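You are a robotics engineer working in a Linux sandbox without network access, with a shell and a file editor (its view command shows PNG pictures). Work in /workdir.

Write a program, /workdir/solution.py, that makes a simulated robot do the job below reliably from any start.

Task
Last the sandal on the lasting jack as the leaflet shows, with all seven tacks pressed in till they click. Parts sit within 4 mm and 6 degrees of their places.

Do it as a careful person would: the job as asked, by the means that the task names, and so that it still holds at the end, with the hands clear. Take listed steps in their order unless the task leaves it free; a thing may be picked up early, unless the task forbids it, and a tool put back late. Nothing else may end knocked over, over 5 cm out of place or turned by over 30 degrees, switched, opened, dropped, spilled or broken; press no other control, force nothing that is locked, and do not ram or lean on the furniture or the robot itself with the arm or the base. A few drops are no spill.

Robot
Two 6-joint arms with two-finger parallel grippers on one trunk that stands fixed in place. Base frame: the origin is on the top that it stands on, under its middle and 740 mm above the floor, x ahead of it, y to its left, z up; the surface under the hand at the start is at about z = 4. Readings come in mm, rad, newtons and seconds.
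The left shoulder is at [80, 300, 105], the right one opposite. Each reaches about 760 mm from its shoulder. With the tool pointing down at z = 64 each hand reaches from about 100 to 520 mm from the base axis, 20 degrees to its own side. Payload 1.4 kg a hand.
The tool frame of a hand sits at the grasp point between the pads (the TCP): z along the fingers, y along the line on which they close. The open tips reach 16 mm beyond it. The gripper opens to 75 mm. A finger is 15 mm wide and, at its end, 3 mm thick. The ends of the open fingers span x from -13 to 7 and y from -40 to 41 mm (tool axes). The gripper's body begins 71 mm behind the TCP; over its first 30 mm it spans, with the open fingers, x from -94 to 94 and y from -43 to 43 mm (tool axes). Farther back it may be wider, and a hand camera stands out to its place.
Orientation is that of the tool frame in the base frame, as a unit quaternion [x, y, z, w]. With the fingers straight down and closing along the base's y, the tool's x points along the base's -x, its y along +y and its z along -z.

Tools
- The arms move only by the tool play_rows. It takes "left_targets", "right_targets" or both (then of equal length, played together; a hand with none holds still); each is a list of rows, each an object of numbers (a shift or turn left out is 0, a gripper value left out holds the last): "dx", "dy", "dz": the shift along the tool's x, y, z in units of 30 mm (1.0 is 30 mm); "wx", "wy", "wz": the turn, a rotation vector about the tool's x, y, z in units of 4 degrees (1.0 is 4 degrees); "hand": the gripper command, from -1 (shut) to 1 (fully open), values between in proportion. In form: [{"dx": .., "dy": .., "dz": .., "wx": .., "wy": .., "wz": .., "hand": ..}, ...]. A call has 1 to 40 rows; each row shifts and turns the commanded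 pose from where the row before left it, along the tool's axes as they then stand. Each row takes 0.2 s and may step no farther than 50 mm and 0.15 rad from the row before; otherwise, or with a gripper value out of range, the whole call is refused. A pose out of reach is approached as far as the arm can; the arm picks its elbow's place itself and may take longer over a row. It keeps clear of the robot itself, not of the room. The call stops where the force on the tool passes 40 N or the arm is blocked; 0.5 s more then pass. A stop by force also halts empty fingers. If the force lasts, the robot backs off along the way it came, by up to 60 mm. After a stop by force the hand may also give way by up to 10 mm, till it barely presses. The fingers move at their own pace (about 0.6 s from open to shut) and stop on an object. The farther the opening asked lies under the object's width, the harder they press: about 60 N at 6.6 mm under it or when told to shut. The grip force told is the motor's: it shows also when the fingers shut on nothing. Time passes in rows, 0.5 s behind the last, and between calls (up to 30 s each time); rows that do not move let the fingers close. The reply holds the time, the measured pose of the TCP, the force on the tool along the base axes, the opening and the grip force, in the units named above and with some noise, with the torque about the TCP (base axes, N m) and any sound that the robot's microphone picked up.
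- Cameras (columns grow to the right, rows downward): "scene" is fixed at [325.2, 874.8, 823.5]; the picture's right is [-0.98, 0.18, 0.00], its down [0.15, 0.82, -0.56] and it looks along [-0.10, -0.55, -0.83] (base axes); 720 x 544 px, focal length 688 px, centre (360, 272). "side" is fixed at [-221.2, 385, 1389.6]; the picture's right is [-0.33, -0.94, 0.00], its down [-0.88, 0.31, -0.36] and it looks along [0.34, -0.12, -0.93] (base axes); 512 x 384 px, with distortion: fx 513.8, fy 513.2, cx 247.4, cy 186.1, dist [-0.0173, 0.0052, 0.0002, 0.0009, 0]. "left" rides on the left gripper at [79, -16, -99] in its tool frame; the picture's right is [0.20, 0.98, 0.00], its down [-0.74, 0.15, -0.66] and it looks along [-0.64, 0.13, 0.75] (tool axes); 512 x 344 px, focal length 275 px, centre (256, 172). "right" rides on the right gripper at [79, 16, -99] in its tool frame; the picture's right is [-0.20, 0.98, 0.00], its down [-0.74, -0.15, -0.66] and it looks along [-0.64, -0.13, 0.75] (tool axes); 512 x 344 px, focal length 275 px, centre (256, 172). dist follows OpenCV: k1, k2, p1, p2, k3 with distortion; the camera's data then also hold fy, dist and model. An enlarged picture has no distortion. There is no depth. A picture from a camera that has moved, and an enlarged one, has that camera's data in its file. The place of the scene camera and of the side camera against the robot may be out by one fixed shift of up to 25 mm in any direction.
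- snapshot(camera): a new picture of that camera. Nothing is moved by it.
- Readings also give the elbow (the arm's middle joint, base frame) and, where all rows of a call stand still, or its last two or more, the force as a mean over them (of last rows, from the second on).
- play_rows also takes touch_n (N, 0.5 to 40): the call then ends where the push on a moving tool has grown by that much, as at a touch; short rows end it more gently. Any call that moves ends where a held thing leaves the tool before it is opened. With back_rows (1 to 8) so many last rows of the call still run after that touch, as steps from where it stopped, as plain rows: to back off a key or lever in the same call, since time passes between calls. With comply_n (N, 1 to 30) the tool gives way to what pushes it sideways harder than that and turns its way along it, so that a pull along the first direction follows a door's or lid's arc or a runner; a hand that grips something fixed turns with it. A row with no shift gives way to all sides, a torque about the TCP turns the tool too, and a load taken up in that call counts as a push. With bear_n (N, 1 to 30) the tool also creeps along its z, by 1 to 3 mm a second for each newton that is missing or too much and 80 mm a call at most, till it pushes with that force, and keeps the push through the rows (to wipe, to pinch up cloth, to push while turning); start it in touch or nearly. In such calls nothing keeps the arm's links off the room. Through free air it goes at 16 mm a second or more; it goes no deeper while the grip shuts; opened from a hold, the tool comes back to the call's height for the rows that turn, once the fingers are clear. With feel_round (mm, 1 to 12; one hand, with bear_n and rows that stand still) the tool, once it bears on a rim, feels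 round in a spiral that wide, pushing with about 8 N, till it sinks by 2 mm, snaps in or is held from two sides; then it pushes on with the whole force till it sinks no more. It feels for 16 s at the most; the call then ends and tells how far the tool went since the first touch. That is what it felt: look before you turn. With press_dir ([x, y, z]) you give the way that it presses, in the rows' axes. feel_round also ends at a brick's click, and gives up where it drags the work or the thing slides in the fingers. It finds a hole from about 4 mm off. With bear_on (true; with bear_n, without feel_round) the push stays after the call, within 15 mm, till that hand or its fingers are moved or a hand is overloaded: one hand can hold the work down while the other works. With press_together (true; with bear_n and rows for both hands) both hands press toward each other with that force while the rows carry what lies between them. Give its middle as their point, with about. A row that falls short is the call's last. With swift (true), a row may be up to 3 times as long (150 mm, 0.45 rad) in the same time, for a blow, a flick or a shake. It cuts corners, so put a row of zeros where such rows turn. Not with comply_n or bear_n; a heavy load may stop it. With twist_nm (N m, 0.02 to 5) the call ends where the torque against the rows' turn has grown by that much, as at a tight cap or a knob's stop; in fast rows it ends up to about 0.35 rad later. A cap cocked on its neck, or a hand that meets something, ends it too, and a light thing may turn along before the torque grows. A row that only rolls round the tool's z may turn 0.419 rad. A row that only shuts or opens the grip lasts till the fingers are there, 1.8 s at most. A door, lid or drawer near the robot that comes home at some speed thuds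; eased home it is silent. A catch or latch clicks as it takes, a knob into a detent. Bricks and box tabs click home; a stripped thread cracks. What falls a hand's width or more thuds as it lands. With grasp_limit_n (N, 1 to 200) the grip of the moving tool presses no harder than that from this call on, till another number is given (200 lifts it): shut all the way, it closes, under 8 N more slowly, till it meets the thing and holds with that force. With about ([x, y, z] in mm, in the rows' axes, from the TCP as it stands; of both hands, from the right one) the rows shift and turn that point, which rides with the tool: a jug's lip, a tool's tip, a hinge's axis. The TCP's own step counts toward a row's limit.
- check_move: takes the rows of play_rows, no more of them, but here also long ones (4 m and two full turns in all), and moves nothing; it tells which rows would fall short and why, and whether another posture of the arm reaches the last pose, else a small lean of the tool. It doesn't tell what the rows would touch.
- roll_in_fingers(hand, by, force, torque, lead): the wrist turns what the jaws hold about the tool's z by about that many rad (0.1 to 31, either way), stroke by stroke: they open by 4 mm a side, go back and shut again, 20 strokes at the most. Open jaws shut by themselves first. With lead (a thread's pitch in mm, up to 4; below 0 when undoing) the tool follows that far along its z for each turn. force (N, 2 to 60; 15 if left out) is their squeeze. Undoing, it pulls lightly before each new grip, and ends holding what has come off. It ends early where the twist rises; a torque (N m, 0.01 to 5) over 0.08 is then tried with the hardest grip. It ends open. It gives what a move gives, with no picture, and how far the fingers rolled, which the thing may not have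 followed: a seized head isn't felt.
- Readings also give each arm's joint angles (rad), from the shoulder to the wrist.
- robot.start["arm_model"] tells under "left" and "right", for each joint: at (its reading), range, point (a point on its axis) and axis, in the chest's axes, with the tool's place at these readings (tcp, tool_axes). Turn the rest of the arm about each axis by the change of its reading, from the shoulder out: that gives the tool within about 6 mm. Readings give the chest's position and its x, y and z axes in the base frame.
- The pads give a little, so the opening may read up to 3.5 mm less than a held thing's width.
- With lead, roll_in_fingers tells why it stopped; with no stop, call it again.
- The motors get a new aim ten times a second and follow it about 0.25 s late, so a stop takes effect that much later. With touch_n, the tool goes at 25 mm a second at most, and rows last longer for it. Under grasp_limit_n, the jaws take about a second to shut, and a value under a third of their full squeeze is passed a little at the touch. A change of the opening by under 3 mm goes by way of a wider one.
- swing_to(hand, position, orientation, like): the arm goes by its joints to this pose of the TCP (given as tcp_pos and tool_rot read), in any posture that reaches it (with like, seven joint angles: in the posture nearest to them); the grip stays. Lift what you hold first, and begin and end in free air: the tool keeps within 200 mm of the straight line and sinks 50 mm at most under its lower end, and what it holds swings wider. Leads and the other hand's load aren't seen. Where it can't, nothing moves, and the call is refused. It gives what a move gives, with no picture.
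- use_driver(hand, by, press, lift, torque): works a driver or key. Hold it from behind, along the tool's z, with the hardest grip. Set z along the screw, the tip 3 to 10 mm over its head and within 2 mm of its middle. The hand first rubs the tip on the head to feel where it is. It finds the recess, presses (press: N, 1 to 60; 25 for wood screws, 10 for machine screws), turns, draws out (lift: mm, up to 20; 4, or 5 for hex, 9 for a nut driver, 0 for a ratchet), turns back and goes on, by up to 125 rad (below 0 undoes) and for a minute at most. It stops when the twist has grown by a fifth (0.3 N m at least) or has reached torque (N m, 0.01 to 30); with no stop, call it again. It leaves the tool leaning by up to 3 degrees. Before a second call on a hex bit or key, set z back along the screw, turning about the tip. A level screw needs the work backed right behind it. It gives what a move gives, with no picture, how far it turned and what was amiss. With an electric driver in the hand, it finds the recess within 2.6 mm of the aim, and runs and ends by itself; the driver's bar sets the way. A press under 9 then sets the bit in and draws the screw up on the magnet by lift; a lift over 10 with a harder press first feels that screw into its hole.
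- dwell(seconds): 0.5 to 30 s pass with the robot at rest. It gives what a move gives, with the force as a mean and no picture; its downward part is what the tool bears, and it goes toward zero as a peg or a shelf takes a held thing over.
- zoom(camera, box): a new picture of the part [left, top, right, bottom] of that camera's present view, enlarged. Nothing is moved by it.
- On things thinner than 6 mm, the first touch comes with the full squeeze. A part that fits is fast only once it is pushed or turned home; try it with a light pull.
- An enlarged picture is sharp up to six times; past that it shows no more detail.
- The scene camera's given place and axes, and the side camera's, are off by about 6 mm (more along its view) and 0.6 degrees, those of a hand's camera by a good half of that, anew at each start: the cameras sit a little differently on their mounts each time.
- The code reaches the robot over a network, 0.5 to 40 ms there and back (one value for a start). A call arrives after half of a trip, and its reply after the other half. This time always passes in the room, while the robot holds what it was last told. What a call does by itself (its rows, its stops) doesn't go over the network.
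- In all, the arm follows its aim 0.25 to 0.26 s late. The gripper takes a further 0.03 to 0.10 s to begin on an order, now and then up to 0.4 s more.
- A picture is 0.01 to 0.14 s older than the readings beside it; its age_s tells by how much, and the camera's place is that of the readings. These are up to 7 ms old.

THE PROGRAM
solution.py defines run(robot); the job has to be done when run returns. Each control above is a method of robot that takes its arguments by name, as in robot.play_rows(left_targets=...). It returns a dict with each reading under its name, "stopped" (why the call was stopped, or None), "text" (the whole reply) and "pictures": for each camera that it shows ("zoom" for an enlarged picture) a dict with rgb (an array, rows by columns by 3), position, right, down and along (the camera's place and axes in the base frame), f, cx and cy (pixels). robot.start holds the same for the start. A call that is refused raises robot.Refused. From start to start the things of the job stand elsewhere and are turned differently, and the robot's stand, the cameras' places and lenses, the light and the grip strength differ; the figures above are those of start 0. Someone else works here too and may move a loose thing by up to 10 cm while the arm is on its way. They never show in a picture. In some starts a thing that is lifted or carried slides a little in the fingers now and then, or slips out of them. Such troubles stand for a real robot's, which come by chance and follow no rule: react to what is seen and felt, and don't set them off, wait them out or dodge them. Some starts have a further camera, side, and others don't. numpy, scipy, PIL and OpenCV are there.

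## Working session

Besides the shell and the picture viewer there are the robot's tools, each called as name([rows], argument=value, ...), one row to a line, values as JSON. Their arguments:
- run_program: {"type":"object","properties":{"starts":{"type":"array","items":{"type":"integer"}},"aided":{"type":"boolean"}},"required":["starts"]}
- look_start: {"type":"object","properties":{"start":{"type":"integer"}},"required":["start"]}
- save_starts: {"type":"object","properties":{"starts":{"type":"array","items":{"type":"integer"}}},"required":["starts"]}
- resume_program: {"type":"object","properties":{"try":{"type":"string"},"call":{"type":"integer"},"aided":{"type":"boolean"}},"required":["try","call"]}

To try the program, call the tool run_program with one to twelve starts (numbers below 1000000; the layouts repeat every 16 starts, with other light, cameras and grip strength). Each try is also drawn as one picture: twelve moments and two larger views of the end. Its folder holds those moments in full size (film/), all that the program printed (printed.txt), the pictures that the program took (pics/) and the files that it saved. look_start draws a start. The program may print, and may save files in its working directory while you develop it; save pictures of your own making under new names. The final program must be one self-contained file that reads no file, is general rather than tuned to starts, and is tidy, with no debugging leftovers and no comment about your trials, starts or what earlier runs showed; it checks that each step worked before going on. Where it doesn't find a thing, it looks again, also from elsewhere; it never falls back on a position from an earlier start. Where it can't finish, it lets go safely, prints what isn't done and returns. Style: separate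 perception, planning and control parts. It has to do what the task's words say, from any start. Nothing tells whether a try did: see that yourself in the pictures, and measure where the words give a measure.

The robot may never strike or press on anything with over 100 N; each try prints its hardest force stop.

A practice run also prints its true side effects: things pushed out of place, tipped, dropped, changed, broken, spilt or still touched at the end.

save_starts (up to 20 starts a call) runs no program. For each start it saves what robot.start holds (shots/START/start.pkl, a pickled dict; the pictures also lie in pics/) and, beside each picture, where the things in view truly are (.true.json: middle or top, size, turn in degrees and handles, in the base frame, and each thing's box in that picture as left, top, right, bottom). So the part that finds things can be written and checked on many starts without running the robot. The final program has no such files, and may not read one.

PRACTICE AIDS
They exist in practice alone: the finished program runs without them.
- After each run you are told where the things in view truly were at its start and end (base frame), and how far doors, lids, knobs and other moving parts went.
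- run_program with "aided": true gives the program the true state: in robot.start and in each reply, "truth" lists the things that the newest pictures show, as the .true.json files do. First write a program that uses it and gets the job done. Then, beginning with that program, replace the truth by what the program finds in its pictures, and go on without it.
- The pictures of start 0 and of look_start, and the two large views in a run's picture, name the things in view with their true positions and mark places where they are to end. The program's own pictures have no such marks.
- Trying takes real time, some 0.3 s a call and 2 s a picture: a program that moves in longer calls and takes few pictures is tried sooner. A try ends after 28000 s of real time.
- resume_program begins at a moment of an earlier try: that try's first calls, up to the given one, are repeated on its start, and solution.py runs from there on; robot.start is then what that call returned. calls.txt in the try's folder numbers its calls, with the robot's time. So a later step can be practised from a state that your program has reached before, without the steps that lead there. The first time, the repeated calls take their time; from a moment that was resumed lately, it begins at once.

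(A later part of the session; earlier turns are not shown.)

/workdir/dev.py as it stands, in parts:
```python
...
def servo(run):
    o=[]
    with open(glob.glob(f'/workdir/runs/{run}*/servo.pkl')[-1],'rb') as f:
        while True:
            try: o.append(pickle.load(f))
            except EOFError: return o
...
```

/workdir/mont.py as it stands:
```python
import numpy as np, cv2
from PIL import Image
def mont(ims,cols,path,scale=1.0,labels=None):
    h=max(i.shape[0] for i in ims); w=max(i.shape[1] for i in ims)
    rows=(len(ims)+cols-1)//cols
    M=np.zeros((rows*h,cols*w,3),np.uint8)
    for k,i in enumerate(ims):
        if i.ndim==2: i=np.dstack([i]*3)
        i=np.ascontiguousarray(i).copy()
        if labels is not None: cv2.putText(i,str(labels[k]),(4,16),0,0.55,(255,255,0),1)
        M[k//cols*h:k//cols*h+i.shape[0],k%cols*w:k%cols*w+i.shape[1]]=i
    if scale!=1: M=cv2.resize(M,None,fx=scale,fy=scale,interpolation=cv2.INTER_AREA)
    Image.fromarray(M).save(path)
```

View /tmp/a.png

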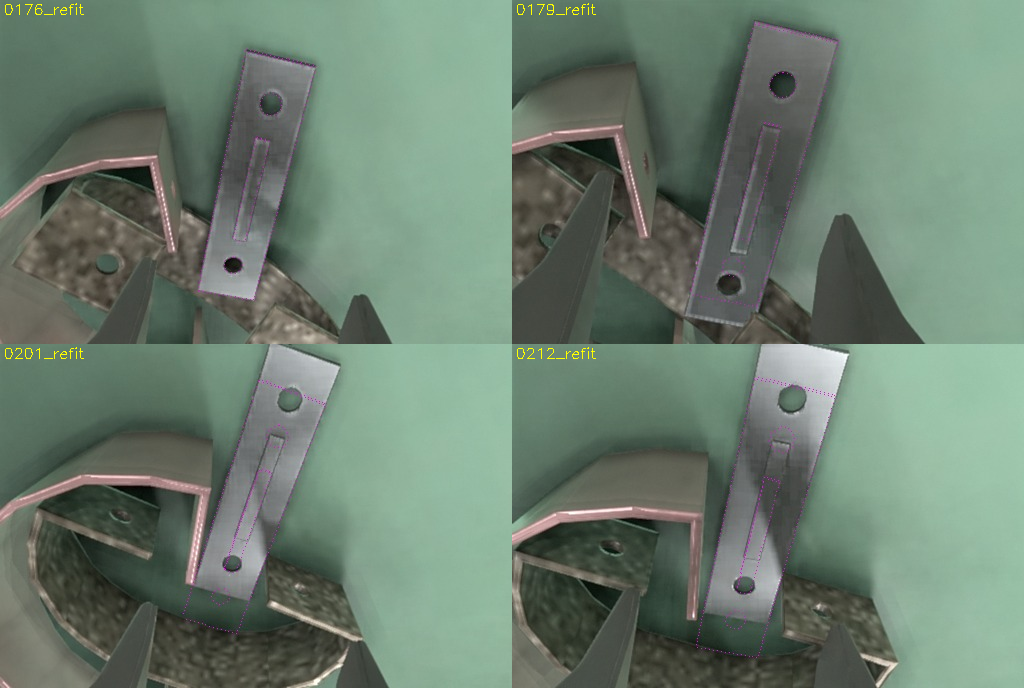

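```bash
cd /workdir && sed -n '/STEP insole None 1/,/audit/p' runs/044_start27/log.txt | sed 's/ cpu *[0-9]*|/|/; s/  */ /g; s/\[ /[/g; s/ \]/]/g' | cut -c1-160 | grep -v "settle\|blind\|found\|CHECK\|watch\|lined" | awk 'NR<=0 || 1' | grep -v "refit\|in hand" | sed -n '1,200p' | cut -c1-150 | awk '/STEP shank/{p=1} /STEP insole/{q=1} (q&&!p&&/threaded|verdict|inspected/) || (p&&/STEP vamp/){print; if(/STEP vamp/) v=1; next} v{print}'
```

```text
 184 321s| threaded [[-3.9, -1.4, 2.6], [-3.9, -1.0, 2.3]]
 211 344s| threaded [[0.9, -0.4, -1.1], [0.9, -0.3, -1.1]]
 216 347s| inspected 0.62 0.67 | 0.86 0.42 [0.8 -0.3 -0.2] [-1.2 0.8 0.4]
 216 347s| inspected 0.54 0.21 | 0.63 0.70 [-2.7 -0.8 6.2] [-1.5 1. 0.5]
 216 347s| inspected 0.71 0.46 | 0.87 0.62 [0.1 -0.7 1.2] [-2.8 0.4 0.6]
 216 347s| inspected 0.72 0.46 | 0.87 0.62 [0.1 -0.6 1.3] [-3.1 0.4 0.6]
 216 347s| verdict 0.7418220060842482 1.9805515783201653
 268 416s| STEP vamp strap None 1
 268 416s| verdict [217.4 164.1]
 269 422s| PICK vamp strap left width 1.8 open 25.8 cost 0.37+0.00 [-0.01 0.01 -1.]
 275 432s| shut vamp strap 1.4 25.0 for 1.8 [-0.1 0.6 0.2] [0.3 0. -0.1]
 277 434s| HAND OVER vamp strap [298.01 -67.04 242.09]
 287 449s| shut vamp strap 23.0 24.3 for 24.0 [0.7 0.9 -0.1] [-0.9 0.3 0.4]
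 292 458s| way [[250.0, 0.0, 14.7], [236.0, 0.0, 14.7], [222.0, 0.0, 13.4], [211.0, 0.0, 12.3], [204.0, 0.0, 12.2], [196.0, -0.0, 12.2]]
 296 468s| measured 2 0.59 0.71 | 0.86 1.44 base [-1.5 0.1 0.4] [-1.7 0.8 1.] held [-0.2 0. -0.1] [0.1 -0.2 -0.1] [-0.7, 0.7, -0.7]
 296 468s| measured 2 0.59 0.70 | 0.85 1.45 base [-1.5 -0. 0.5] [-1.7 0.7 1.] held [-0.2 0. -0.2] [0.1 -0.2 -0.1] [-0.9, 0.8, -0.6]
 299 470s| measured 4 0.60 1.50 | 0.86 2.81 base [-0.4 0.2 -0.] [-0. 0.1 -0.1] held [-0.1 -0. 0.2] [-0. 0.2 0.] [-0.8, 0.9, -0.8]
 299 470s| measured 2 0.61 0.79 | 0.85 1.36 base [-0.7 0.4 -0.1] [0. 0.1 -0.2] held [-0.1 -0.1 0.3] [0.1 0.3 0.1] [-0.7, 1.1, -1.0]
 300 473s| short [[6.3, -6.3, -4.7], [6.1, -6.3, -6.5]] [-1.9 -1.4 0.3] [-1.9 -1.7 -1.4]
 302 473s| measured 2 0.55 0.84 | 0.85 1.23 base [-0.5 -0.3 0.8] [1. 0.8 -2.2] held [0.6 0.1 -0.9] [-0.5 0.3 0.4] [-0.9, 0.9, 0.6]
 302 473s| measured 2 0.56 0.85 | 0.84 1.22 base [-0.5 -0.4 0.8] [1. 0.8 -2.2] held [0.6 0.1 -1.] [-0.5 0.3 0.4] [-1.1, 0.9, 0.6]
 307 477s| inspected 0.60 0.96 | 0.86 1.42 [204. -2.7 5.5] [0.6 -1.7 4.6]
 307 477s| inspected 0.60 0.96 | 0.81 1.41 [203.9 -2.8 5.8] [0.1 -2. 4.7]
 307 477s| inspected 0.61 0.95 | 0.87 1.42 [204. -2.6 5.5] [0.7 -1.9 4.6]
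 307 477s| inspected 0.60 0.95 | 0.87 1.42 [203.9 -2.5 5.5] [0.8 -1.9 4.6]
 307 477s| verdict [66.2 1.5]
 307 477s| STEP vamp strap None 2
 307 477s| verdict [66.2 1.5]
 307 477s| verdict [66.2 1.5]
 315 490s| touch 4.0 3.9 [1.9 0.8 3.]
 316 491s| touch 6.0 4.2 [0.2 -0.4 2.1]
 317 492s| shut vamp strap 23.0 21.7 for 24.0 [-0.2 -0.3 2.3] [-0.2 -0.7 0.]
 320 498s| measured 2 0.54 0.70 | 0.84 1.02 base [2.1 0.3 -0.3] [-0.5 0.3 -0.8] held [1.4 -0.8 0.8] [-0.8 0.2 -1.] [-1.7, -0.4, 0.4]
 320 498s| measured 2 0.54 0.71 | 0.84 1.02 base [2.2 0.4 -0.3] [-0.4 0.4 -0.7] held [1.4 -0.8 0.8] [-0.7 0.2 -1.] [-1.7, -0.7, 0.1]
 321 500s| short [[1.6, -4.7, -0.1], [1.1, -4.7, -1.0]] [-0.9 -0.7 0.5] [0.9 1.2 2.5]
 322 502s| short [[16.2, -8.1, 1.1], [16.7, -8.1, -0.3]] [-1.6 -3.6 -0.5] [0.5 -1.4 3.1]
 323 505s| short [[14.1, -12.0, 0.6], [14.2, -12.0, -1.4]] [-2.1 -3.1 -0.1] [-2. -2.7 1.9]
 324 506s| short [[-0.9, -10.2, 0.3], [-1.5, -10.2, -1.7]] [-2.1 0.8 0.7] [-0.9 2.3 1.5]
 325 508s| short [[0.4, -9.7, 1.5], [-0.2, -9.8, -0.8]] [-2.4 0.6 0.6] [-5.3 -0.7 1.2]
 326 510s| short [[15.0, -10.9, 1.4], [14.9, -11.0, -0.5]] [-2. -3. 0.1] [-4. -3.8 1.8]
 327 511s| short [[-1.0, -10.0, 0.9], [-1.6, -10.0, -0.9]] [-2. 0.2 0.7] [-1.2 1.2 2.3]
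 328 513s| short [[0.4, -9.7, -0.9], [-0.3, -9.8, -2.9]] [-2.1 -0.1 0.7] [-3.6 -0.3 0.4]
 329 514s| short [[15.3, -10.7, -0.1], [15.3, -10.8, -2.2]] [-2.2 -3.5 0.] [-2.8 -3.4 0.2]
 330 516s| short [[-0.7, -9.8, -1.0], [-1.3, -9.9, -2.8]] [-1.9 0.3 0.6] [-0.6 3.1 1.6]
 331 517s| short [[0.3, -9.6, 0.2], [-0.4, -9.6, -1.9]] [-2.2 0.3 0.7] [-2.6 -0.2 2.6]
 332 519s| short [[8.2, -10.0, 0.7], [7.9, -10.1, -1.4]] [-2.3 -1.9 0.4] [-3.4 -2.3 0.6]
 333 521s| short [[15.8, -10.8, 0.8], [15.9, -10.8, -1.3]] [-2.2 -3.4 -0.1] [-3.2 -4.7 1.7]
 334 522s| short [[-1.4, -9.9, -0.0], [-1.8, -9.9, -1.8]] [-1.9 0.2 0.5] [0.7 3.7 3.4]
 337 526s| TROUBLE the vamp strap does not slide home
 342 533s| audit 0.22 [-3.5 5. 5.4] [0.1 3. -4.6]
```

```bash
cd /workdir && ls runs/044_start27/o | awk -F_ '$1>=296 && $1<=345' | tr '\n' ' '; grep real runs/044_start*/log.txt
```

```text
0296_m.jpg 0298_m.jpg 0299_m.jpg 0301_m.jpg 0302_m.jpg 0306_i.jpg 0307_i.jpg 0310_refit.jpg 0312_refit.jpg 0319_m.jpg 0320_m.jpg runs/044_start18/log.txt: 157  253s cpu 42| real 347.97122955322266
runs/044_start19/log.txt: 115  333s cpu139| real 412.83773255348206
runs/044_start20/log.txt:1091 1674s cpu224| real 2838.387275695801
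runs/044_start22/log.txt: 269  600s cpu221| real 784.2365481853485
runs/044_start27/log.txt: 375  573s cpu 89| real 716.7042136192322
runs/044_start30/log.txt: 207  419s cpu 71| real 507.44394040107727
```

```bash
cd /workdir && cat dev.py | grep -n "^def \|^class " ; python - <<'E'
from dev import *
S=servo('044_start27')
print(S[0].keys())
np.set_printoptions(precision=1,suppress=True,linewidth=200)
for s in S:
    c=s.get('call',s.get('calls'))
    if c and 292<=c<=326:
        print(c,s['arm'],len(s['commands']),'q',np.round(s['after'],2),'cmd-after',((s['commands'][-1]-s['after'])*1000).round(),'bias',(s['bias']*1000).round())
E
./ov 044_start27 0298 0299 0301 0302 0319 0320
```

```text
7:def load(run):
15:def ortho(v,T,xr,yr,sc=4,step=10,gamma=0.7):
29:def plane(o,x,y): return pose(o,np.column_stack([x,y,np.cross(x,y)]))
31:def overlay(v,items,up=1,gamma=0.8,crop=None):
39:def tri(views,pix):
41:def shapefit(build,P,scenes,levels=(4,3,2,1.3,0.9,0.6,0.45),psig=3.0,sig=None,posesig=(5,5,5,.1,.1,.1),keep=None,slip=(0.5,0.1),reg=None,verbose=True,spacing=4,minpx=2.0):
94:def perview(m,T,vs,tries=(([0,0,0],1.5),([0,0,0],3),([0,0,0],6)),sigma=(4,4,4,.02,.02,.02)):
100:def showP(P): print('; '.join(f'{k}={np.round(P[k],2).tolist()}' for k in P))
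101:def gam(v): return (255*(v.rgb/255.)**0.75).astype(np.uint8)
103:def say(*a): print(*a)
104:def keep_view(*a): pass
105:def draw(*a): pass
106:def keep_servo(*a): pass
107:def servo(run):
113:def checkpoint(*a): pass
114:def dpose(A, B):
117:class Fake:
138:def loadrun(run,ck=None):
154:def sheet(ims,cols,path='/tmp/a.png',sc=1):
dict_keys(['arm', 'before', 'old', 'commands', 'target', 'bias', 'carrying', 'free', 'press', 'after', 'call'])
293 right 17 q [ 0.5 -0.2  1.8  1.2  1.7  0.5] cmd-after [ -8.   8.  -4.   1. -11.  -4.] bias [ -8.   7. -16.  10.  -4.  -7.]
294 left 25 q [ 0.5  0.1  1.7  0.7  0.7 -1.6] cmd-after [ -1.   5.  -3.   3.  -6. -10.] bias [ 2.  6. -2. -5. -1.  2.]
297 right 5 q [ 0.6 -0.2  1.8  1.2  1.7  0.5] cmd-after [ -0.   7. -14.  12.  -4.  -1.] bias [ -6.   7. -12.  10.  -7.  -7.]
300 right 10 q [ 0.7 -0.1  1.7  1.2  1.7  0.6] cmd-after [  3.   9. -25. -15.   2.  14.] bias [ -5.   6. -11.   9.  -5.  -6.]
305 right 7 q [ 0.7 -0.   1.5  1.4  1.7  0.6] cmd-after [ -6.   9. -20.  16. -12.  -5.] bias [ -5.   6. -11.   9.  -5.  -6.]
308 left 25 q [-0.5  0.1  1.4  1.1  1.6 -0.1] cmd-after [ 2.  7. -2. -1.  2.  8.] bias [-2.  9. -6.  3. -3. -4.]
309 right 4 q [0.6 0.  1.5 1.3 1.7 0.5] cmd-after [-5.  3. -8. -2.  1. -8.] bias [ -5.   6. -11.   9.  -5.  -6.]
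311 right 5 q [ 0.6 -0.   1.7  1.1  1.7  0.5] cmd-after [-3. -5. -5.  3. -3. -1.] bias [-4.  1. -6.  5. -3. -5.]
313 right 4 q [ 0.6 -0.1  1.7  1.1  1.7  0.5] cmd-after [-6. -1. -6.  3. -4. -2.] bias [-5.  1. -9.  6. -1. -5.]
314 right 1 q [ 0.6 -0.   1.7  1.1  1.7  0.5] cmd-after [-8.  6. -5.  2. -9. -4.] bias [-5.  1. -9.  6. -1. -5.]
315 right 4 q [ 0.6 -0.1  1.8  1.1  1.7  0.5] cmd-after [-3. -1. -7.  5. -8. -5.] bias [-5.  1. -9.  6. -1. -5.]
316 right 3 q [ 0.6 -0.1  1.8  1.1  1.7  0.5] cmd-after [-1.  9. -1.  3.  3. -2.] bias [-5.  1. -9.  6. -1. -5.]
318 left 23 q [0.3 0.2 1.7 1.2 0.5 1.6] cmd-after [ 1. 13. -3. -0. -3. -3.] bias [ 2.  4. -0. -2. -1.  2.]
321 right 6 q [ 0.6 -0.   1.7  1.1  1.8  0.6] cmd-after [-13.   9. -12.  -8.   4.   5.] bias [-5.  1. -9.  6. -1. -5.]
322 right 8 q [0.7 0.1 1.6 1.2 1.8 0.7] cmd-after [  5.  14. -12. -53. -25.  24.] bias [-5.  1. -9.  6. -1. -5.]
323 right 11 q [0.8 0.1 1.5 1.2 1.8 0.8] cmd-after [ -0.  20. -17. -69. -23.  17.] bias [-5.  1. -9.  6. -1. -5.]
324 right 6 q [0.7 0.1 1.6 1.1 1.8 0.7] cmd-after [-11.   4.  -9. -24.  25. -11.] bias [-5.  1. -9.  6. -1. -5.]
325 right 4 q [0.7 0.1 1.6 1.2 1.8 0.7] cmd-after [ -9.   9. -10. -35.  47. -10.] bias [-5.  1. -9.  6. -1. -5.]
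326 right 6 q [0.8 0.1 1.5 1.2 1.8 0.8] cmd-after [  1.  20. -17. -68.  -2.  18.] bias [-5.  1. -9.  6. -1. -5.]
['0298_m', '0299_m', '0301_m', '0302_m', '0319_m', '0320_m']
```

View /tmp/a.png

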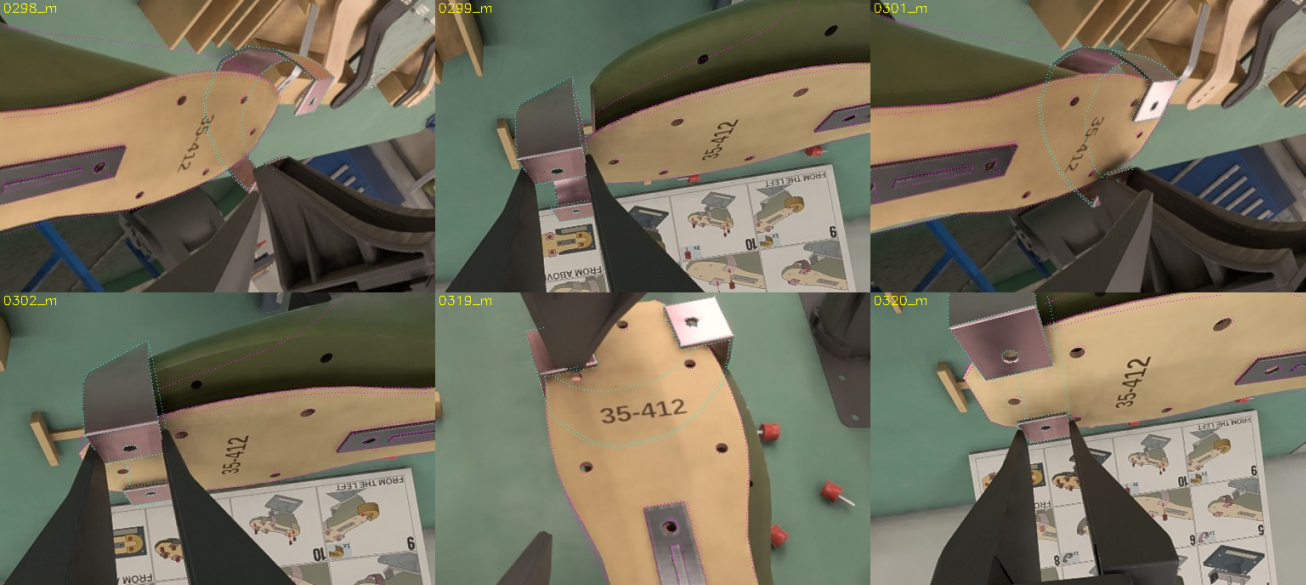

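```bash
cd /workdir && sed -n '/STEP insole None 1/,/STEP vamp/p' runs/044_start27/log.txt | sed 's/ cpu *[0-9]*|/|/; s/  */ /g; s/\[ /[/g; s/ \]/]/g' | cut -c1-160 | grep  "measured\|threaded\|short\|inspected\|PICK" | cut -c1-140 | awk '!/short/ || NR%3==0'; ls runs/044_start27/o | awk -F_ '$1>=142 && $1<=270' | tr '\n' ' '; ./ov 044_start27 0158 0159 0183 0184 0210 0211 0215 0216 0268
```

```text
 143 269s| PICK insole right width 53.3 open 75.0 cost 0.00+0.29 [0.05 0.5 -0.87]
 158 296s| measured 3 0.90 0.89 | 0.72 1.46 base [-1. -0.2 -1.6] [-1. 0.8 1.8] held [-0.2 0.3 0.3] [0.3 -0.1 -0.3] [-2.0, -0.5, -3.3]
 162 299s| measured 5 0.78 1.13 | 0.76 2.18 base [0.3 2.2 -0.9] [-0.1 0.7 1.8] held [0. -0.1 -0.1] [-0.3 0. 0.2] [-2.6, -2.0, -4.3]
 166 301s| measured 5 0.76 1.18 | 0.76 2.17 base [-0.2 2.4 -0.8] [-0. 0.1 0.4] held [0. -0.1 0.] [-0. 0. 0.] [-1.4, -2.7, -4.9]
 170 302s| measured 5 0.79 1.10 | 0.76 2.18 base [0.8 -1.6 0.7] [0.2 0.1 -0.] held [-0. 0. 0.] [0.1 -0. -0.1] [-1.8, -2.2, -4.2]
 179 310s| short [[0.0, -0.0, 4.1], [0.0, -0.0, 4.0]] [0.5 0.2 0.] [0.5 0.9 1.9]
 182 321s| short [[-2.2, 0.6, 4.5], [-2.2, 0.8, 3.8]] [1. 0.9 0.2] [-1.1 -0.9 -0.5]
 184 321s| measured 2 0.53 0.17 | 0.85 0.73 base [-0.1 -0.1 0.2] [0. 0. 0.1] held [0.1 -0. -0.] [-0.1 0.2 0.] [-1.8, -2.4, -4.9]
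 184 321s| measured 2 0.82 0.21 | 0.82 0.75 base [2.3 1.7 1.1] [0. 0.1 -0.4] held [-1. 0.2 1.2] [0.8 0.3 -0.4] [-2.0, -0.8, -5.5]
 184 321s| threaded [[-3.9, -1.4, 2.6], [-3.9, -1.0, 2.3]]
 192 331s| measured 3 0.38 0.75 | 0.61 1.27 base [-0.2 -0.8 4.2] [0.1 1.4 0.5] held [2.4 -0.8 -2.7] [-2.5 -0. 1.3] [-1.7, -2.2, -3.0]
 192 331s| measured 3 0.49 1.03 | 0.71 1.25 base [-5.4 1. 12.4] [-5.3 -0.4 1.5] held [0.6 0.3 -0.4] [1. -0.2 -0.4] [-2.7, -0.9, -5.6]
 198 335s| measured 5 0.56 1.03 | 0.77 1.82 base [2.8 0.5 -2.1] [-4.1 0.8 -0.8] held [0.2 -0.2 -0.3] [-0.7 0.1 0.3] [-2.2, -0.9, -4.9]
 198 335s| measured 2 0.93 0.13 | 0.81 0.56 base [6. 1. 1.1] [-0.2 0.1 0.1] held [0.6 -0.5 -0.9] [-1.7 0.1 0.8] [-1.4, -0.4, -3.4]
 204 338s| measured 5 0.56 1.13 | 0.76 1.82 base [2.4 -0.6 -0.6] [-1.3 2.1 -1.3] held [-0.3 0.2 0.4] [0.6 -0. -0.3] [-1.8, -1.8, -4.2]
 204 338s| measured 2 0.84 0.14 | 0.80 0.56 base [3.8 -0.2 0.9] [0.3 0.3 -0.4] held [0.1 0. -0.1] [-0.1 -0. 0.] [-1.1, -1.7, -3.1]
 211 344s| measured 2 0.78 0.19 | 0.83 0.55 base [-0.5 -0.2 0.2] [0. -0. -0.1] held [0.1 -0. -0.2] [0. -0. 0.] [-2.0, -1.0, -3.5]
 211 344s| threaded [[0.9, -0.4, -1.1], [0.9, -0.3, -1.1]]
 216 347s| inspected 0.62 0.67 | 0.86 0.42 [0.8 -0.3 -0.2] [-1.2 0.8 0.4]
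 216 347s| inspected 0.54 0.21 | 0.63 0.70 [-2.7 -0.8 6.2] [-1.5 1. 0.5]
 216 347s| inspected 0.71 0.46 | 0.87 0.62 [0.1 -0.7 1.2] [-2.8 0.4 0.6]
 216 347s| inspected 0.72 0.46 | 0.87 0.62 [0.1 -0.6 1.3] [-3.1 0.4 0.6]
 217 353s| PICK shank left width 16.0 open 40.0 cost 0.95+0.12 [0.02 0.19 -0.98]
 236 382s| PICK shank left width 16.0 open 40.0 cost 0.07+0.32 [0.11 -0.63 -0.77]
 252 406s| measured 2 0.56 0.78 | 0.75 1.62 base [2.4 0.8 -1.6] [-1.3 0.2 -0.] held [-0.2 -0.1 0.3] [-0.4 -0. 0.2] [1.0, -1.8, 0.7]
 252 406s| measured 2 0.56 0.77 | 0.75 1.63 base [2.3 0.8 -1.5] [-1.4 0.3 0.1] held [-0.1 -0.1 0.2] [-0.4 -0. 0.2] [1.2, -1.6, 0.5]
 257 410s| measured 4 0.54 1.54 | 0.79 3.25 base [0.2 -0. 0.] [-0.2 0.3 0.1] held [0.1 0. -0.] [0.2 -0.1 -0.2] [0.5, -2.0, 1.2]
 257 410s| measured 2 0.55 0.77 | 0.84 1.62 base [0.3 0. 0.1] [-0.3 0.2 0.1] held [0.2 0.1 -0.] [0.1 -0.1 -0.3] [0.2, -2.1, 1.6]
 260 411s| measured 4 0.54 1.53 | 0.79 3.27 base [0.1 0.2 0.1] [-0.1 -0. 0.1] held [-0.2 0. 0.3] [-0.1 0. 0.1] [0.6, -2.2, 1.3]
 260 411s| measured 2 0.55 0.78 | 0.83 1.63 base [0.3 0.3 0.] [-0.2 -0. 0.1] held [-0.1 0.1 0.2] [-0.1 -0. 0.1] [0.1, -2.3, 1.9]
 263 413s| measured 2 0.52 0.72 | 0.75 1.56 base [0.2 0.4 -0.1] [-0.1 -0.1 -0.1] held [0.1 0.1 -0.1] [0.5 -0. -0.3] [0.6, -1.8, 1.5]
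 263 413s| measured 2 0.52 0.72 | 0.75 1.56 base [0.2 0.4 -0.1] [-0.1 -0.1 -0.1] held [0.1 0.1 -0.1] [0.7 -0.1 -0.5] [0.8, -1.9, 1.3]
 263 413s| threaded [[-0.3, 0.1, -0.8], [-0.3, 0.3, -0.9]]
 268 416s| inspected 0.54 0.82 | 0.84 1.74 [86. 0.3 4.9] [-1.5 0.2 0.3]
 268 416s| inspected 0.53 0.82 | 0.84 1.74 [85.9 0.3 4.9] [-1.5 0.1 0.3]
 268 416s| inspected 0.54 0.83 | 0.84 1.73 [85.9 0.3 4.9] [-1.6 0.1 0.2]
 268 416s| inspected 0.55 0.83 | 0.84 1.74 [85.8 0.3 4.9] [-1.6 0.1 0.3]
0142_i.jpg 0145_refit.jpg 0147_refit.jpg 0152_inhand.jpg 0155_m.jpg 0157_m.jpg 0158_m.jpg 0161_m.jpg 0162_m.jpg 0165_m.jpg 0166_m.jpg 0169_m.jpg 0170_m.jpg 0183_m.jpg 0184_m.jpg 0189_m.jpg 0191_m.jpg 0192_m.jpg 0197_m.jpg 0198_m.jpg 0203_m.jpg 0204_m.jpg 0210_m.jpg 0211_m.jpg 0215_i.jpg 0216_i.jpg 0219_refit.jpg 0221_refit.jpg 0229_inhand.jpg 0236_refit.jpg 0238_refit.jpg 0240_refit.jpg 0248_inhand.jpg 0251_m.jpg 0252_m.jpg 0256_m.jpg 0257_m.jpg 0259_m.jpg 0260_m.jpg 0262_m.jpg 0263_m.jpg 0267_i.jpg 0268_i.jpg ['0158_m', '0183_m', '0184_m', '0210_m', '0211_m', '0215_i', '0216_i', '0268_i']
```

View /tmp/a.png

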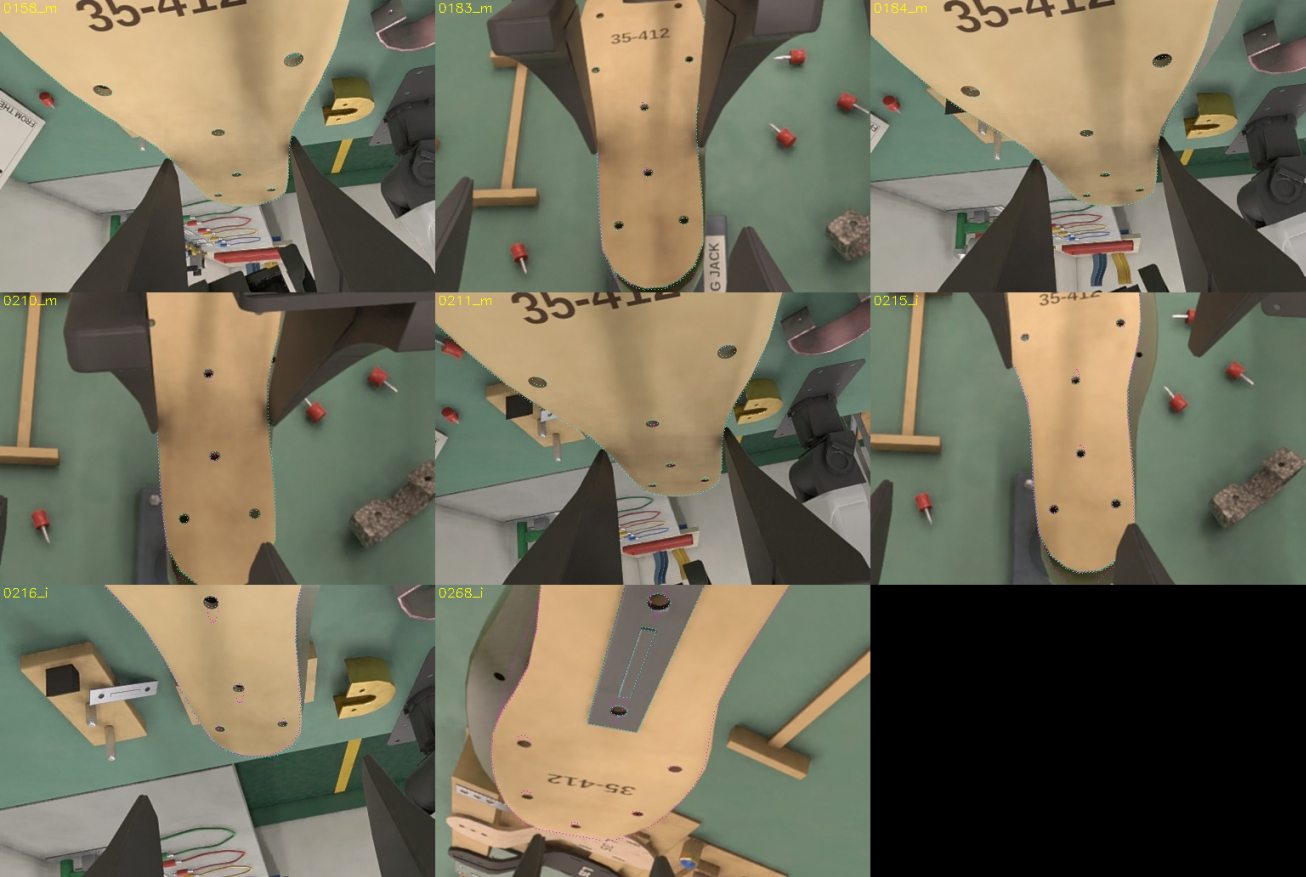

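```bash
cd /workdir && sed -n '/STEP vamp strap (140, -27) 1/,$p' runs/044_start20/log.txt | sed 's/ cpu *[0-9]*|/|/; s/  */ /g; s/\[ /[/g; s/ \]/]/g' | grep -v "stops so far: [0-9]*'\]$" | grep "STEP\|TROUBLE\|TEXT\|LAY\|ASIDE\|HAND\|PICK\|GAVE\|LOST\|pressed\|pushed\|verdict" | sed "s/'stops so far: [0-9]*', //; s/the commanded pose is now.*//; s/stopped in //" | cut -c1-110 | awk '!/pressed (4|6.5) /' | head -120
```

```text
 338 530s| STEP vamp strap (140, -27) 1
 340 541s| PICK tack left width 11.9 open 35.9 cost 2.05+0.90 [-0.12 -0.31 -0.94]
 373 577s| pressed 9.5 [[-0.8 -4.9 5.]] [-2.6 2.7 12.2] False
 375 578s| pressed 13 [[-0.9 -6.9 3.1]] [-3.5 4.7 16.3] False
 377 580s| TEXT ['row 6 (left hand): the arm was blocked; 
 377 580s| pressed 17 [[5.8 -2.3 14.8]] [0.5 -0.8 -0.2] False
 404 602s| pressed 9.5 [[-0.6 -4.5 -4.7]] [-2.2 4.5 15.9] False
 405 602s| TROUBLE the left arm may not go so near the robot
 411 611s| STEP vamp strap (140, -27) 2
 432 636s| pressed 9.5 [[1.8 -3.4 -4.2]] [0.8 0.1 10.1] False
 433 637s| pressed 13 [[1.4 -5.3 -7.6]] [-0.6 0.9 14.3] True
 438 641s| STEP vamp strap (140, 27) 1
 439 648s| PICK tack left width 11.9 open 35.9 cost 0.19+1.02 [0.68 0. -0.73]
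 445 661s| TROUBLE the tack is not where it was
 449 668s| STEP vamp strap (140, 27) 2
 451 671s| PICK tack left width 11.9 open 35.9 cost 1.38+1.02 [0.28 0.61 -0.74]
 495 712s| pressed 9.5 [[-0.7 0.1 -3.6]] [0.4 1. 10.1] True
 498 716s| STEP toe band None 1
 498 716s| verdict [167.4 109.6]
 499 721s| PICK toe band right width 22.0 open 46.0 cost 0.00+0.04 [0.33 -0.02 -0.94]
 509 735s| LAY toe band [162.98 -54.34 32.71]
 518 752s| PICK toe band left width 22.0 open 46.0 cost 0.00+0.40 [0.39 -0.61 -0.69]
 546 786s| verdict [28.5 1.1]
 546 786s| STEP toe band None 2
 546 786s| verdict [28.5 1.1]
 546 786s| verdict [28.5 1.1]
 572 816s| verdict [0.6 0.8]
 572 816s| STEP toe band (185, -24) 1
 575 824s| PICK tack right width 11.9 open 35.9 cost 2.87+1.25 [0.53 0.19 -0.83]
 622 876s| pressed 9.5 [[1.8 -3.3 1.1]] [-1.1 -3.5 14.] False
 623 877s| pressed 13 [[2.3 -3.2 0.2]] [-1.9 -4.1 15.5] False
 624 879s| pressed 17 [[2.4 -4.3 -1.1]] [1.1 -4.6 22.3] False
 629 883s| STEP toe band (185, -24) 2
 635 897s| pushed 4 [-0.3 0.8 -3.5] [1.4 -1.6 5.7] False
 636 899s| pushed 9 [-1. 0.8 -8.5] [-0.2 -0.3 11.5] True
 637 901s| STEP toe band (185, 24) 1
 637 901s| PICK tack left width 11.9 open 35.9 cost 0.18+0.22 [0.57 -0.34 -0.75]
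 646 917s| LAY tack [167.47 -53.76 5.93]
 654 933s| PICK tack right width 11.9 open 35.9 cost 0.20+1.25 [-0.29 0.48 -0.83]
 677 973s| pressed 9.5 [[1.9 -1. -3.2]] [1.7 -1. 8.7] True
 680 977s| STEP heel piece None 1
 680 977s| verdict [135.8 114.8]
 684 981s| PICK heel piece left width 58.2 open 75.0 cost 0.90+0.42 [-0.08 -0.68 -0.73]
 685 981s| TROUBLE the left arm may not go so near the robot
 689 988s| STEP heel piece None 2
 689 988s| verdict [134.4 113.]
 692 993s| PICK heel piece right width 58.1 open 75.0 cost 0.00+0.06 [0.01 0.28 -0.96]
 704 1006s| LAY heel piece [128.71 -112.53 28.7]
 715 1020s| PICK heel piece left width 58.3 open 75.0 cost 0.00+0.21 [-0.09 -0.49 -0.87]
 746 1063s| verdict [0.4 0.3]
 746 1063s| STEP heel piece (34, -16) 1
 747 1072s| PICK tack left width 11.9 open 35.9 cost 0.19+0.22 [-0.33 -0.58 -0.75]
 747 1072s| TROUBLE the left arm finds no free route
 751 1082s| STEP heel piece (34, -16) 2
 751 1082s| PICK tack left width 11.9 open 35.9 cost 0.19+0.22 [-0.33 -0.58 -0.75]
 763 1102s| LAY tack [155.67 174.17 5.93]
 775 1113s| PICK tack left width 11.9 open 35.9 cost 0.20+0.90 [0.07 0.34 -0.94]
 807 1153s| TROUBLE the left hand is held up
 809 1154s| SET ASIDE tack
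 809 1154s| LAY tack [143.25 66.21 5.93]
 821 1183s| STEP heel piece (34, -16) 3
 821 1183s| PICK tack left width 11.9 open 35.9 cost 0.62+0.90 [0.05 0.35 -0.94]
 844 1222s| TROUBLE the left hand is held up
 846 1223s| SET ASIDE tack
 846 1223s| LAY tack [143.25 66.21 5.93]
 858 1250s| STEP heel piece (34, -16) 4
 858 1250s| PICK tack left width 11.9 open 35.9 cost 0.65+0.90 [0.05 0.35 -0.94]
 880 1291s| TROUBLE the left hand is held up
 882 1292s| SET ASIDE tack
 882 1292s| LAY tack [143.25 66.21 5.93]
 895 1327s| STEP heel piece (34, -16) 5
 898 1333s| PICK tack left width 11.9 open 35.9 cost 0.61+0.90 [0.06 0.35 -0.94]
 916 1367s| TROUBLE the left hand is held up
 918 1368s| SET ASIDE tack
 918 1368s| LAY tack [504.4 364.83 5.93]
 930 1395s| STEP heel piece (34, -16) 6
 930 1395s| PICK tack left width 11.9 open 35.9 cost 0.19+0.90 [0.06 0.34 -0.94]
 948 1428s| TROUBLE the left hand is held up
 950 1430s| SET ASIDE tack
 950 1430s| LAY tack [143.25 66.21 5.93]
 962 1456s| STEP heel piece (34, -16) 7
 962 1456s| PICK tack left width 11.9 open 35.9 cost 0.64+0.90 [0.05 0.35 -0.94]
 992 1503s| TROUBLE the left hand is held up
 994 1505s| SET ASIDE tack
 994 1505s| LAY tack [143.25 66.21 5.93]
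1006 1530s| STEP heel piece (34, -16) 8
1006 1530s| PICK tack left width 11.9 open 35.9 cost 0.63+0.90 [0.06 0.35 -0.94]
1028 1567s| TROUBLE the left hand is held up
1030 1569s| SET ASIDE tack
1030 1569s| LAY tack [143.25 66.21 5.93]
1042 1593s| STEP heel piece (34, -16) 9
1042 1593s| PICK tack left width 11.9 open 35.9 cost 0.63+0.90 [0.06 0.35 -0.94]
1072 1637s| TROUBLE the left hand is held up
1074 1639s| SET ASIDE tack
1074 1639s| LAY tack [455.16 125.14 5.93]
1090 1671s| GAVE UP the left hand is held up
```

```bash
cd /workdir && sed -n '/^ 775 /,/^ 808 /p' runs/044_start20/log.txt | sed 's/ cpu *[0-9]*|/|/; s/  */ /g; s/\[ /[/g; s/ \]/]/g' | grep -v "stops so far: [0-9]*'\]$" | cut -c1-150 | tail -14; python - <<'E'
from dev import *
S=servo('044_start20')
np.set_printoptions(precision=2,suppress=True,linewidth=200)
for s in S:
    c=s['call']
    if 797<=c<=807 or 371<=c<=377:
        print(c,s['arm'],len(s['commands']),'q',np.round(s['after'],2),'cmd-after',((s['commands'][-1]-s['after'])*1000).round(),'bias',(s['bias']*1000).round())
E
./ov 044_start20 0358 0359 0796 0797 0798 0799
```

```text
 795 1140s| settle [5.1 0.9 0.6 0.1 -0.7 0.2]
 796 1142s| settle [5. -1.9 0.8 0. -0.7 -0.2]
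 797 1143s| settle [4.2 -0.8 1.1 -0.1 -0.8 -0.1]
 798 1144s| settle [6.2 0.4 0.3 -0.1 -0.4 0.3]
 799 1145s| settle [6.5 -0.3 1.3 0.1 -0.9 0.2]
 800 1146s| settle [6.3 -0.7 0.9 -0. -0.7 0.]
 803 1147s| measured 4 0.68 1.86 | 0.91 2.97 base [-0.2 0.4 -0.7] [-0.1 -0.1 -0.1] held [-0. 0.1 0.2] [0.5 -0.2 0.7] [0.2, -0.5, -0.1]
 803 1147s| lined up [[0.6, -5.8, -2.6]]
 803 1147s| settle [5.8 0.7 0.8 -0.1 -0.5 0.3]
 804 1149s| settle [4.9 -0.2 0.9 -0. -0.6 0.2]
 805 1150s| settle [5.4 -0.4 0.8 -0. -0.6 0.]
 806 1151s| settle [4. -0.4 0.8 -0.1 -0.6 0.]
 807 1153s| TROUBLE the left hand is held up
 807 1153s| CHECKPOINT after step
371 left 4 q [ 0.82 -0.74  2.56  0.1   1.3  -0.05] cmd-after [-2. 42. 12. 62. 19.  6.] bias [-6.  8. -3. -8.  1.  8.]
372 left 5 q [ 0.81 -0.73  2.57  0.09  1.28 -0.05] cmd-after [ -7.  50.  44. 113.  26.   1.] bias [-6.  8. -3. -8.  1.  8.]
373 left 5 q [ 0.81 -0.74  2.58  0.08  1.28 -0.05] cmd-after [  2.  69.  63. 172.  50.  -1.] bias [-6.  8. -3. -8.  1.  8.]
375 left 5 q [ 0.82 -0.75  2.59  0.08  1.28 -0.05] cmd-after [  0.  88.  81. 240.  56.  -2.] bias [-6.  8. -3. -8.  1.  8.]
797 left 3 q [ 0.05 -0.81  2.49  0.59  0.55 -0.58] cmd-after [ 19. -10.  16. -95. -18.  64.] bias [ 12. -14.   8. -60. -21.  60.]
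798 left 3 q [ 0.05 -0.81  2.48  0.6   0.54 -0.6 ] cmd-after [  16.  -13.    7. -107.  -18.   70.] bias [ 13. -14.   8. -60. -21.  60.]
799 left 3 q [ 0.04 -0.8   2.48  0.6   0.53 -0.6 ] cmd-after [  18.  -16.   17. -113.   -3.   82.] bias [ 13. -12.   9. -60. -19.  60.]
800 left 3 q [ 0.05 -0.81  2.48  0.6   0.54 -0.59] cmd-after [  22.  -16.   17. -108.   -0.   73.] bias [ 16. -15.   9. -60. -13.  60.]
801 left 3 q [ 0.05 -0.81  2.49  0.59  0.55 -0.58] cmd-after [ 16.  -5.  16. -96.  -4.  63.] bias [ 17. -14.   9. -60. -10.  60.]
804 left 3 q [ 0.04 -0.8   2.49  0.59  0.54 -0.59] cmd-after [  17.   -9.   17. -102.    4.   76.] bias [ 16. -14.   9. -60.  -9.  60.]
805 left 3 q [ 0.05 -0.81  2.49  0.59  0.55 -0.58] cmd-after [  21.  -14.   16. -100.    6.   71.] bias [ 17. -14.   9. -60.  -6.  60.]
806 left 3 q [ 0.05 -0.81  2.48  0.58  0.55 -0.58] cmd-after [ 20.  -9.   7. -97.   3.  70.] bias [ 17. -12.   9. -60.  -3.  60.]
807 left 3 q [ 0.04 -0.81  2.49  0.58  0.55 -0.58] cmd-after [ 17. -15.  15. -94.  -4.  72.] bias [ 17. -13.  10. -60.  -2.  60.]
[]Traceback (most recent call last):
  File "/workdir/./ov", line 9, in <module>
    cols=min(len(ims),3 if len(ims)!=4 else 2); h,w=ims[0].shape[:2]; o=np.zeros((-(-len(ims)//cols)*h,cols*w,3),np.uint8)
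                                                    ~~~^^^
IndexError: list index out of range
```

View /workdir/runs/044_start20/film/09_1122s.png

```text
The path /workdir/runs/044_start20/film/09_1122s.png does not exist. Please provide a valid path.
```

```bash
cd /workdir && ls runs/044_start20/film; ls runs/044_start20/o | awk -F_ '($1>=783 && $1<=803) || ($1>=350 && $1<=372)' | tr '\n' ' '; cat src/d1_room.py
```

```text
00_0s.png
01_46s.png
02_139s.png
03_192s.png
04_288s.png
05_400s.png
06_554s.png
07_766s.png
08_1050s.png
09_1228s.png
10_1440s.png
11_1674s.png
0360_inhand.jpg 0364_m.jpg 0365_m.jpg 0368_m.jpg 0369_m.jpg 0788_inhand.jpg 0791_m.jpg 0792_m.jpg 0802_m.jpg 0803_m.jpg 

# ======================================================================
# Planning: the room around the arms, and routes through it
# ======================================================================

AMPLE = 20.0        # more room than this is not told apart
LEAST_MARGIN = 0.06


def hand_balls(side):
    """Balls (x, y, z, radius) that fill the hand behind its fingers; the camera is on this side of the tool's y."""
    slab = [(x, y, -80, 21) for x in (-76, -44, -12) for y in (-28, 0, 28)]
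    camera = [(85, 16 * side, -105, 20), (58, 12 * side, -114, 10), (36, 8 * side, -121, 10), (12, 4 * side, -128, 10)]
    motor = [(-76, 0, -104, 22), (-44, 0, -122, 38), (-44, 0, -160, 40)]
    return np.array(slab + camera + motor, float)


FINGER_BALLS = np.array([(-5, 0, -4, 24), (-14, 0, -45, 40), (-64, 0, -56, 42)], float)
LINK_SHARES = np.array([        # of the shoulder, the elbow, the forearm's end, the wrist's motor and the wrist
    [0.85, 0.15, 0, 0, 0], [0.7, 0.3, 0, 0, 0], [0.55, 0.45, 0, 0, 0], [0.4, 0.6, 0, 0, 0], [0.2, 0.8, 0, 0, 0],
    [0, 1, 0, 0, 0], [0, 0.8, 0.2, 0, 0], [0, 0.6, 0.4, 0, 0], [0, 0.4, 0.6, 0, 0], [0, 0.2, 0.8, 0, 0],
    [0, 0, 1, 0, 0], [0, 0, 0, 1.25, -0.25]])
LINK_RADII = np.array([42, 42, 42, 44, 50, 56, 60, 54, 46, 42, 44, 42], float)


class Obstacles:
    """Points on the surfaces that a hand must keep clear of, each with the room to leave around it."""

    def __init__(self, clouds, floor=0.0):
        clouds = list(clouds) + [(np.full((1, 3), 1e4), 0)]
        self.points = np.concatenate([points for points, _ in clouds]).astype(np.float32)
        self.slack = np.concatenate([np.full(len(points), slack) for points, slack in clouds] + [[0.0]])
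        self.most_slack = max(slack for _, slack in clouds)
        self.tree, self.floor = cKDTree(self.points, balanced_tree=False, compact_nodes=False), floor

    def eased(self, by):
        """The same obstacles with less room to leave around them."""
        eased = copy.copy(self)
        eased.slack, eased.most_slack, eased.floor = self.slack - by, self.most_slack - by, self.floor - by
        return eased

    def ball_room(self, centres, radii):
        distance, index = self.tree.query(centres, distance_upper_bound=np.max(radii) + AMPLE + self.most_slack, eps=0.03)
        return np.minimum(np.minimum(distance - self.slack[index], centres[..., 2] - self.floor) - radii, AMPLE)

    def finger_room(self, tool, opening):
        points = (self.points - tool[:3, 3].astype(np.float32)) @ tool[:3, :3].astype(np.float32)
        x, off, z = points[:, 0], np.abs(points[:, 1]) - opening / 2, points[:, 2]
        near = np.flatnonzero((np.abs(z + 30) < 68) & (np.abs(off - 14) < 38) & (np.abs(x + 40) < 72))
        if not len(near):
            return AMPLE
        x, off, z = x[near], off[near], z[near]
        rear, front, inner, outer = (np.interp(-z, -FINGER_SECTIONS[:, 0], FINGER_SECTIONS[:, k]) for k in (1, 2, 3, 4))
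        beyond = np.maximum.reduce([z - FINGERTIP, -76 - z, 0.76 * (rear - x), x - front, inner - off, off - outer])
        return min((beyond - self.slack[near] - 0.015 * np.maximum(FINGERTIP - z, 0)).min(), AMPLE)

    def hand_room(self, tools, opening, balls):
        """The room (mm) around a hand at each of these tool poses."""
        room = np.minimum(self.ball_room(carried(tools, balls[:, :3]), balls[:, 3] + 3).min(1),
                          tip_height(tools, opening) - self.floor)
        near = self.ball_room(carried(tools, FINGER_BALLS[:, :3]), FINGER_BALLS[:, 3] + opening / 2).min(1) < 14
        for n in np.flatnonzero(near):
            room[n] = min(room[n], self.finger_room(tools[n], opening))
        return room


def tip_height(tools, opening):
    """How high the fingers' lowest point is; what lies far behind the tips counts as a little lower."""
    up = tools[..., 2, :]
    heights = up[..., [0, 2]] @ FINGER_CORNERS[:, [0, 2]].T - 0.015 * (FINGERTIP - FINGER_CORNERS[:, 2])
    return (heights - np.abs(up[..., 1:2]) * (FINGER_CORNERS[:, 1] + np.asarray(opening)[..., None] / 2)).min(-1) + up[..., 3]


GUARDED_BALLS = np.array([(0, -2, 10, 11), (0, 2, 10, 11), (-60, 0, -45, 35), (0, 0, -85, 47), (80, 0, -85, 16),
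                          (-80, -40, -80, 16), (-80, 40, -80, 16), (-44, 0, -130, 32)], float)


def guarded_room(kin, q, opening):
    """About how far (mm) a hand is from where the robot holds it off the arms' feet, the trunk and its own upper arm."""
    def off_rod(a, b):
        share = np.clip(((balls - a) * (b - a)).sum(-1) / ((b - a) ** 2).sum(-1), 0, 1)
        return np.linalg.norm(balls - a - share[..., None] * (b - a), axis=-1)

    joints, _, tools = kin.joint_lines(q)
    balls = GUARDED_BALLS[:, :3].copy()
    balls[:2, 1] += [-opening / 2, opening / 2]
    balls = carried(tools, balls)
    rooms = [off_rod(joints[..., 1:2, :], joints[..., 2:3, :]) - 27, off_rod(0 * Z, 40 * Z) - 45]
    for foot in (kin.base * [1, 1, 0], kin.base * [1, -1, 0]):
        rooms += [off_rod(foot, foot + 105 * Z) - 57, off_rod(foot - 68 * Y, foot + 68 * Y) - 59]
    return (np.min(rooms, 0) - GUARDED_BALLS[:, 3]).min(-1)


def link_balls(arm, q):
    joints, _, tools = arm.kin.joint_lines(q)
    wrist = carried(tools, arm.kin.wrist_in_tool[None])
    return LINK_SHARES @ np.concatenate([joints[..., 1:5, :], wrist], -2), tools, wrist[..., 0, :]


def posture_room(arm, q, opening, obstacles, load=None):
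    """The room (mm) around an arm, its hand and its load (points in the tool frame) in each posture."""
    links, tools, wrist = link_balls(arm, q)
    outer = np.r_[arm.balls[:13], FINGER_BALLS + [0, 0, 0, opening / 4]]
    rooms = [obstacles.hand_room(tools, opening, arm.balls),
             obstacles.ball_room(links[:, 3:], LINK_RADII[3:] + 6).min(1),
             np.linalg.norm((wrist - arm.kin.base)[:, :2], axis=1) - 60]
    if load is not None:
        rooms.append(obstacles.ball_room(carried(tools, load), 2.0).min(1))
        outer = np.r_[outer, np.c_[load[::6], np.full(len(load[::6]), 12)]]
    apart = np.linalg.norm(carried(tools, outer[:, :3])[:, :, None] - links[:, None, :11], axis=3)
    rooms.append((apart - outer[:, 3:] - LINK_RADII[:11]).min((1, 2)) + 6)
    return np.min(rooms, 0)


@functools.lru_cache(16)
def finger_cloud(opening):
    return fingers(opening).surface(4)


def ball_cloud(centres, radii):
    index = np.arange(70) + 0.5
    height, angle = 1 - index / 35, index * 2.39996
    sphere = np.c_[np.sqrt(1 - height ** 2)[:, None] * np.c_[np.cos(angle), np.sin(angle)], height]
    return (centres[:, None] + radii[:, None, None] * sphere).reshape(-1, 3)


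def hand_clouds(arm, tool, opening):
    return [(apply(tool, finger_cloud(2 * round(opening / 2))), 4.5),
            (ball_cloud(apply(tool, arm.balls[:, :3]), arm.balls[:, 3]), 7.0)]


def arm_clouds(arm, q, opening):
    links, tool, _ = link_balls(arm, q)
    return hand_clouds(arm, tool, opening) + [(ball_cloud(links, LINK_RADII), 12.0)]


@functools.lru_cache(1)
def furniture_clouds():
    return [(JACK.surface(3.5), 1.5), (STAND.surface(5), 2.5), (joined([box(*rack) for rack in RACKS]).surface(6), 3.5),
            (LEAFLET.surface(18), 9.0), (NEXT_KIT.surface(9), 5.0),
            (joined([box(*block) for block in NEIGHBOURS]).surface(28), 14.0)]


def robot_shape(arms):
    """The arms' feet and the trunk."""
    feet = [box([x - 38, x + 38], [y - 102, y + 102], [0, 4]) + turned(x, y, [(0, 42), (130, 42)])
            for x, y, _ in (arm.kin.base for arm in arms)]
    return joined(feet + [turned(0, 0, [(0, 54), (90, 54), (120, 26)] + [(z, 26) for z in range(200, 760, 110)])])


def joint_span(a, b):
    """About how far (mm) the hand travels between two postures."""
    return np.linalg.norm((a - b) * [450, 420, 380, 240, 220, 130], axis=-1)


def plan_route(arm, goal, opening, obstacles, load=None):
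    """Postures that lead to the goal in straight joint moves, or None."""
    rng, start = np.random.default_rng(arm.stand), arm.q

    def room(q):
        return posture_room(arm, q, opening, obstacles, load)

    ends = room(np.array([start, goal]))

    def clear(q):
        need = np.minimum(ends[0] + 0.08 * joint_span(q, start), ends[1] + 0.08 * joint_span(q, goal))
        return room(q) >= np.minimum(need, 13) - 1.5

    @functools.lru_cache(None)
    def passable(i, j):
        q = np.linspace(nodes[i], nodes[j], int(joint_span(nodes[i], nodes[j]) / 13) + 3)[1:-1]
        return all(clear(part).all() for part in (q[::4], np.delete(q, slice(None, None, 4), 0)) if len(part))

    nodes = np.array([start, goal])
    if passable(0, 1):
        return [goal]
    tools = arm.kin.forward(nodes)
    backed = [shifted(T, way * by) for T in tools for way in (Z, -T[:3, 2]) for by in (25, 60, 120, 200)]
    fresh = np.r_[arm.kin.inverse(np.array(backed)), [[q[0], -0.05, 1.3, 0.95, 1.57, q[5]] for q in nodes]]
    for count, spread in ((30, 0.25), (60, 0.5), (120, 0.8)):
        between = start + rng.uniform(0, 1, (count, 1)) * (goal - start) + rng.normal(0, spread, (count, 6))
        fresh = np.r_[fresh, between + [0, -0.2, -0.1, 0, 0, 0]]
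        fresh = fresh[arm.margin(fresh) > LEAST_MARGIN]
        nodes, fresh = np.r_[nodes, fresh[clear(fresh)] if len(fresh) else fresh], fresh[:0]
        costs = joint_span(nodes[:, None], nodes) + 80
        for _ in range(2 * count):
            before = dijkstra(costs, indices=0, return_predecessors=True)[1]
            if before[1] < 0:
                break
            path = [1]
            while path[0] != 0:
                path.insert(0, before[path[0]])
            blocked = next((edge for edge in zip(path, path[1:]) if not passable(*sorted(edge))), None)
            if blocked is None:
                return list(nodes[path[1:]])
            costs[blocked], costs[blocked[::-1]] = 0, 0
    return None
```

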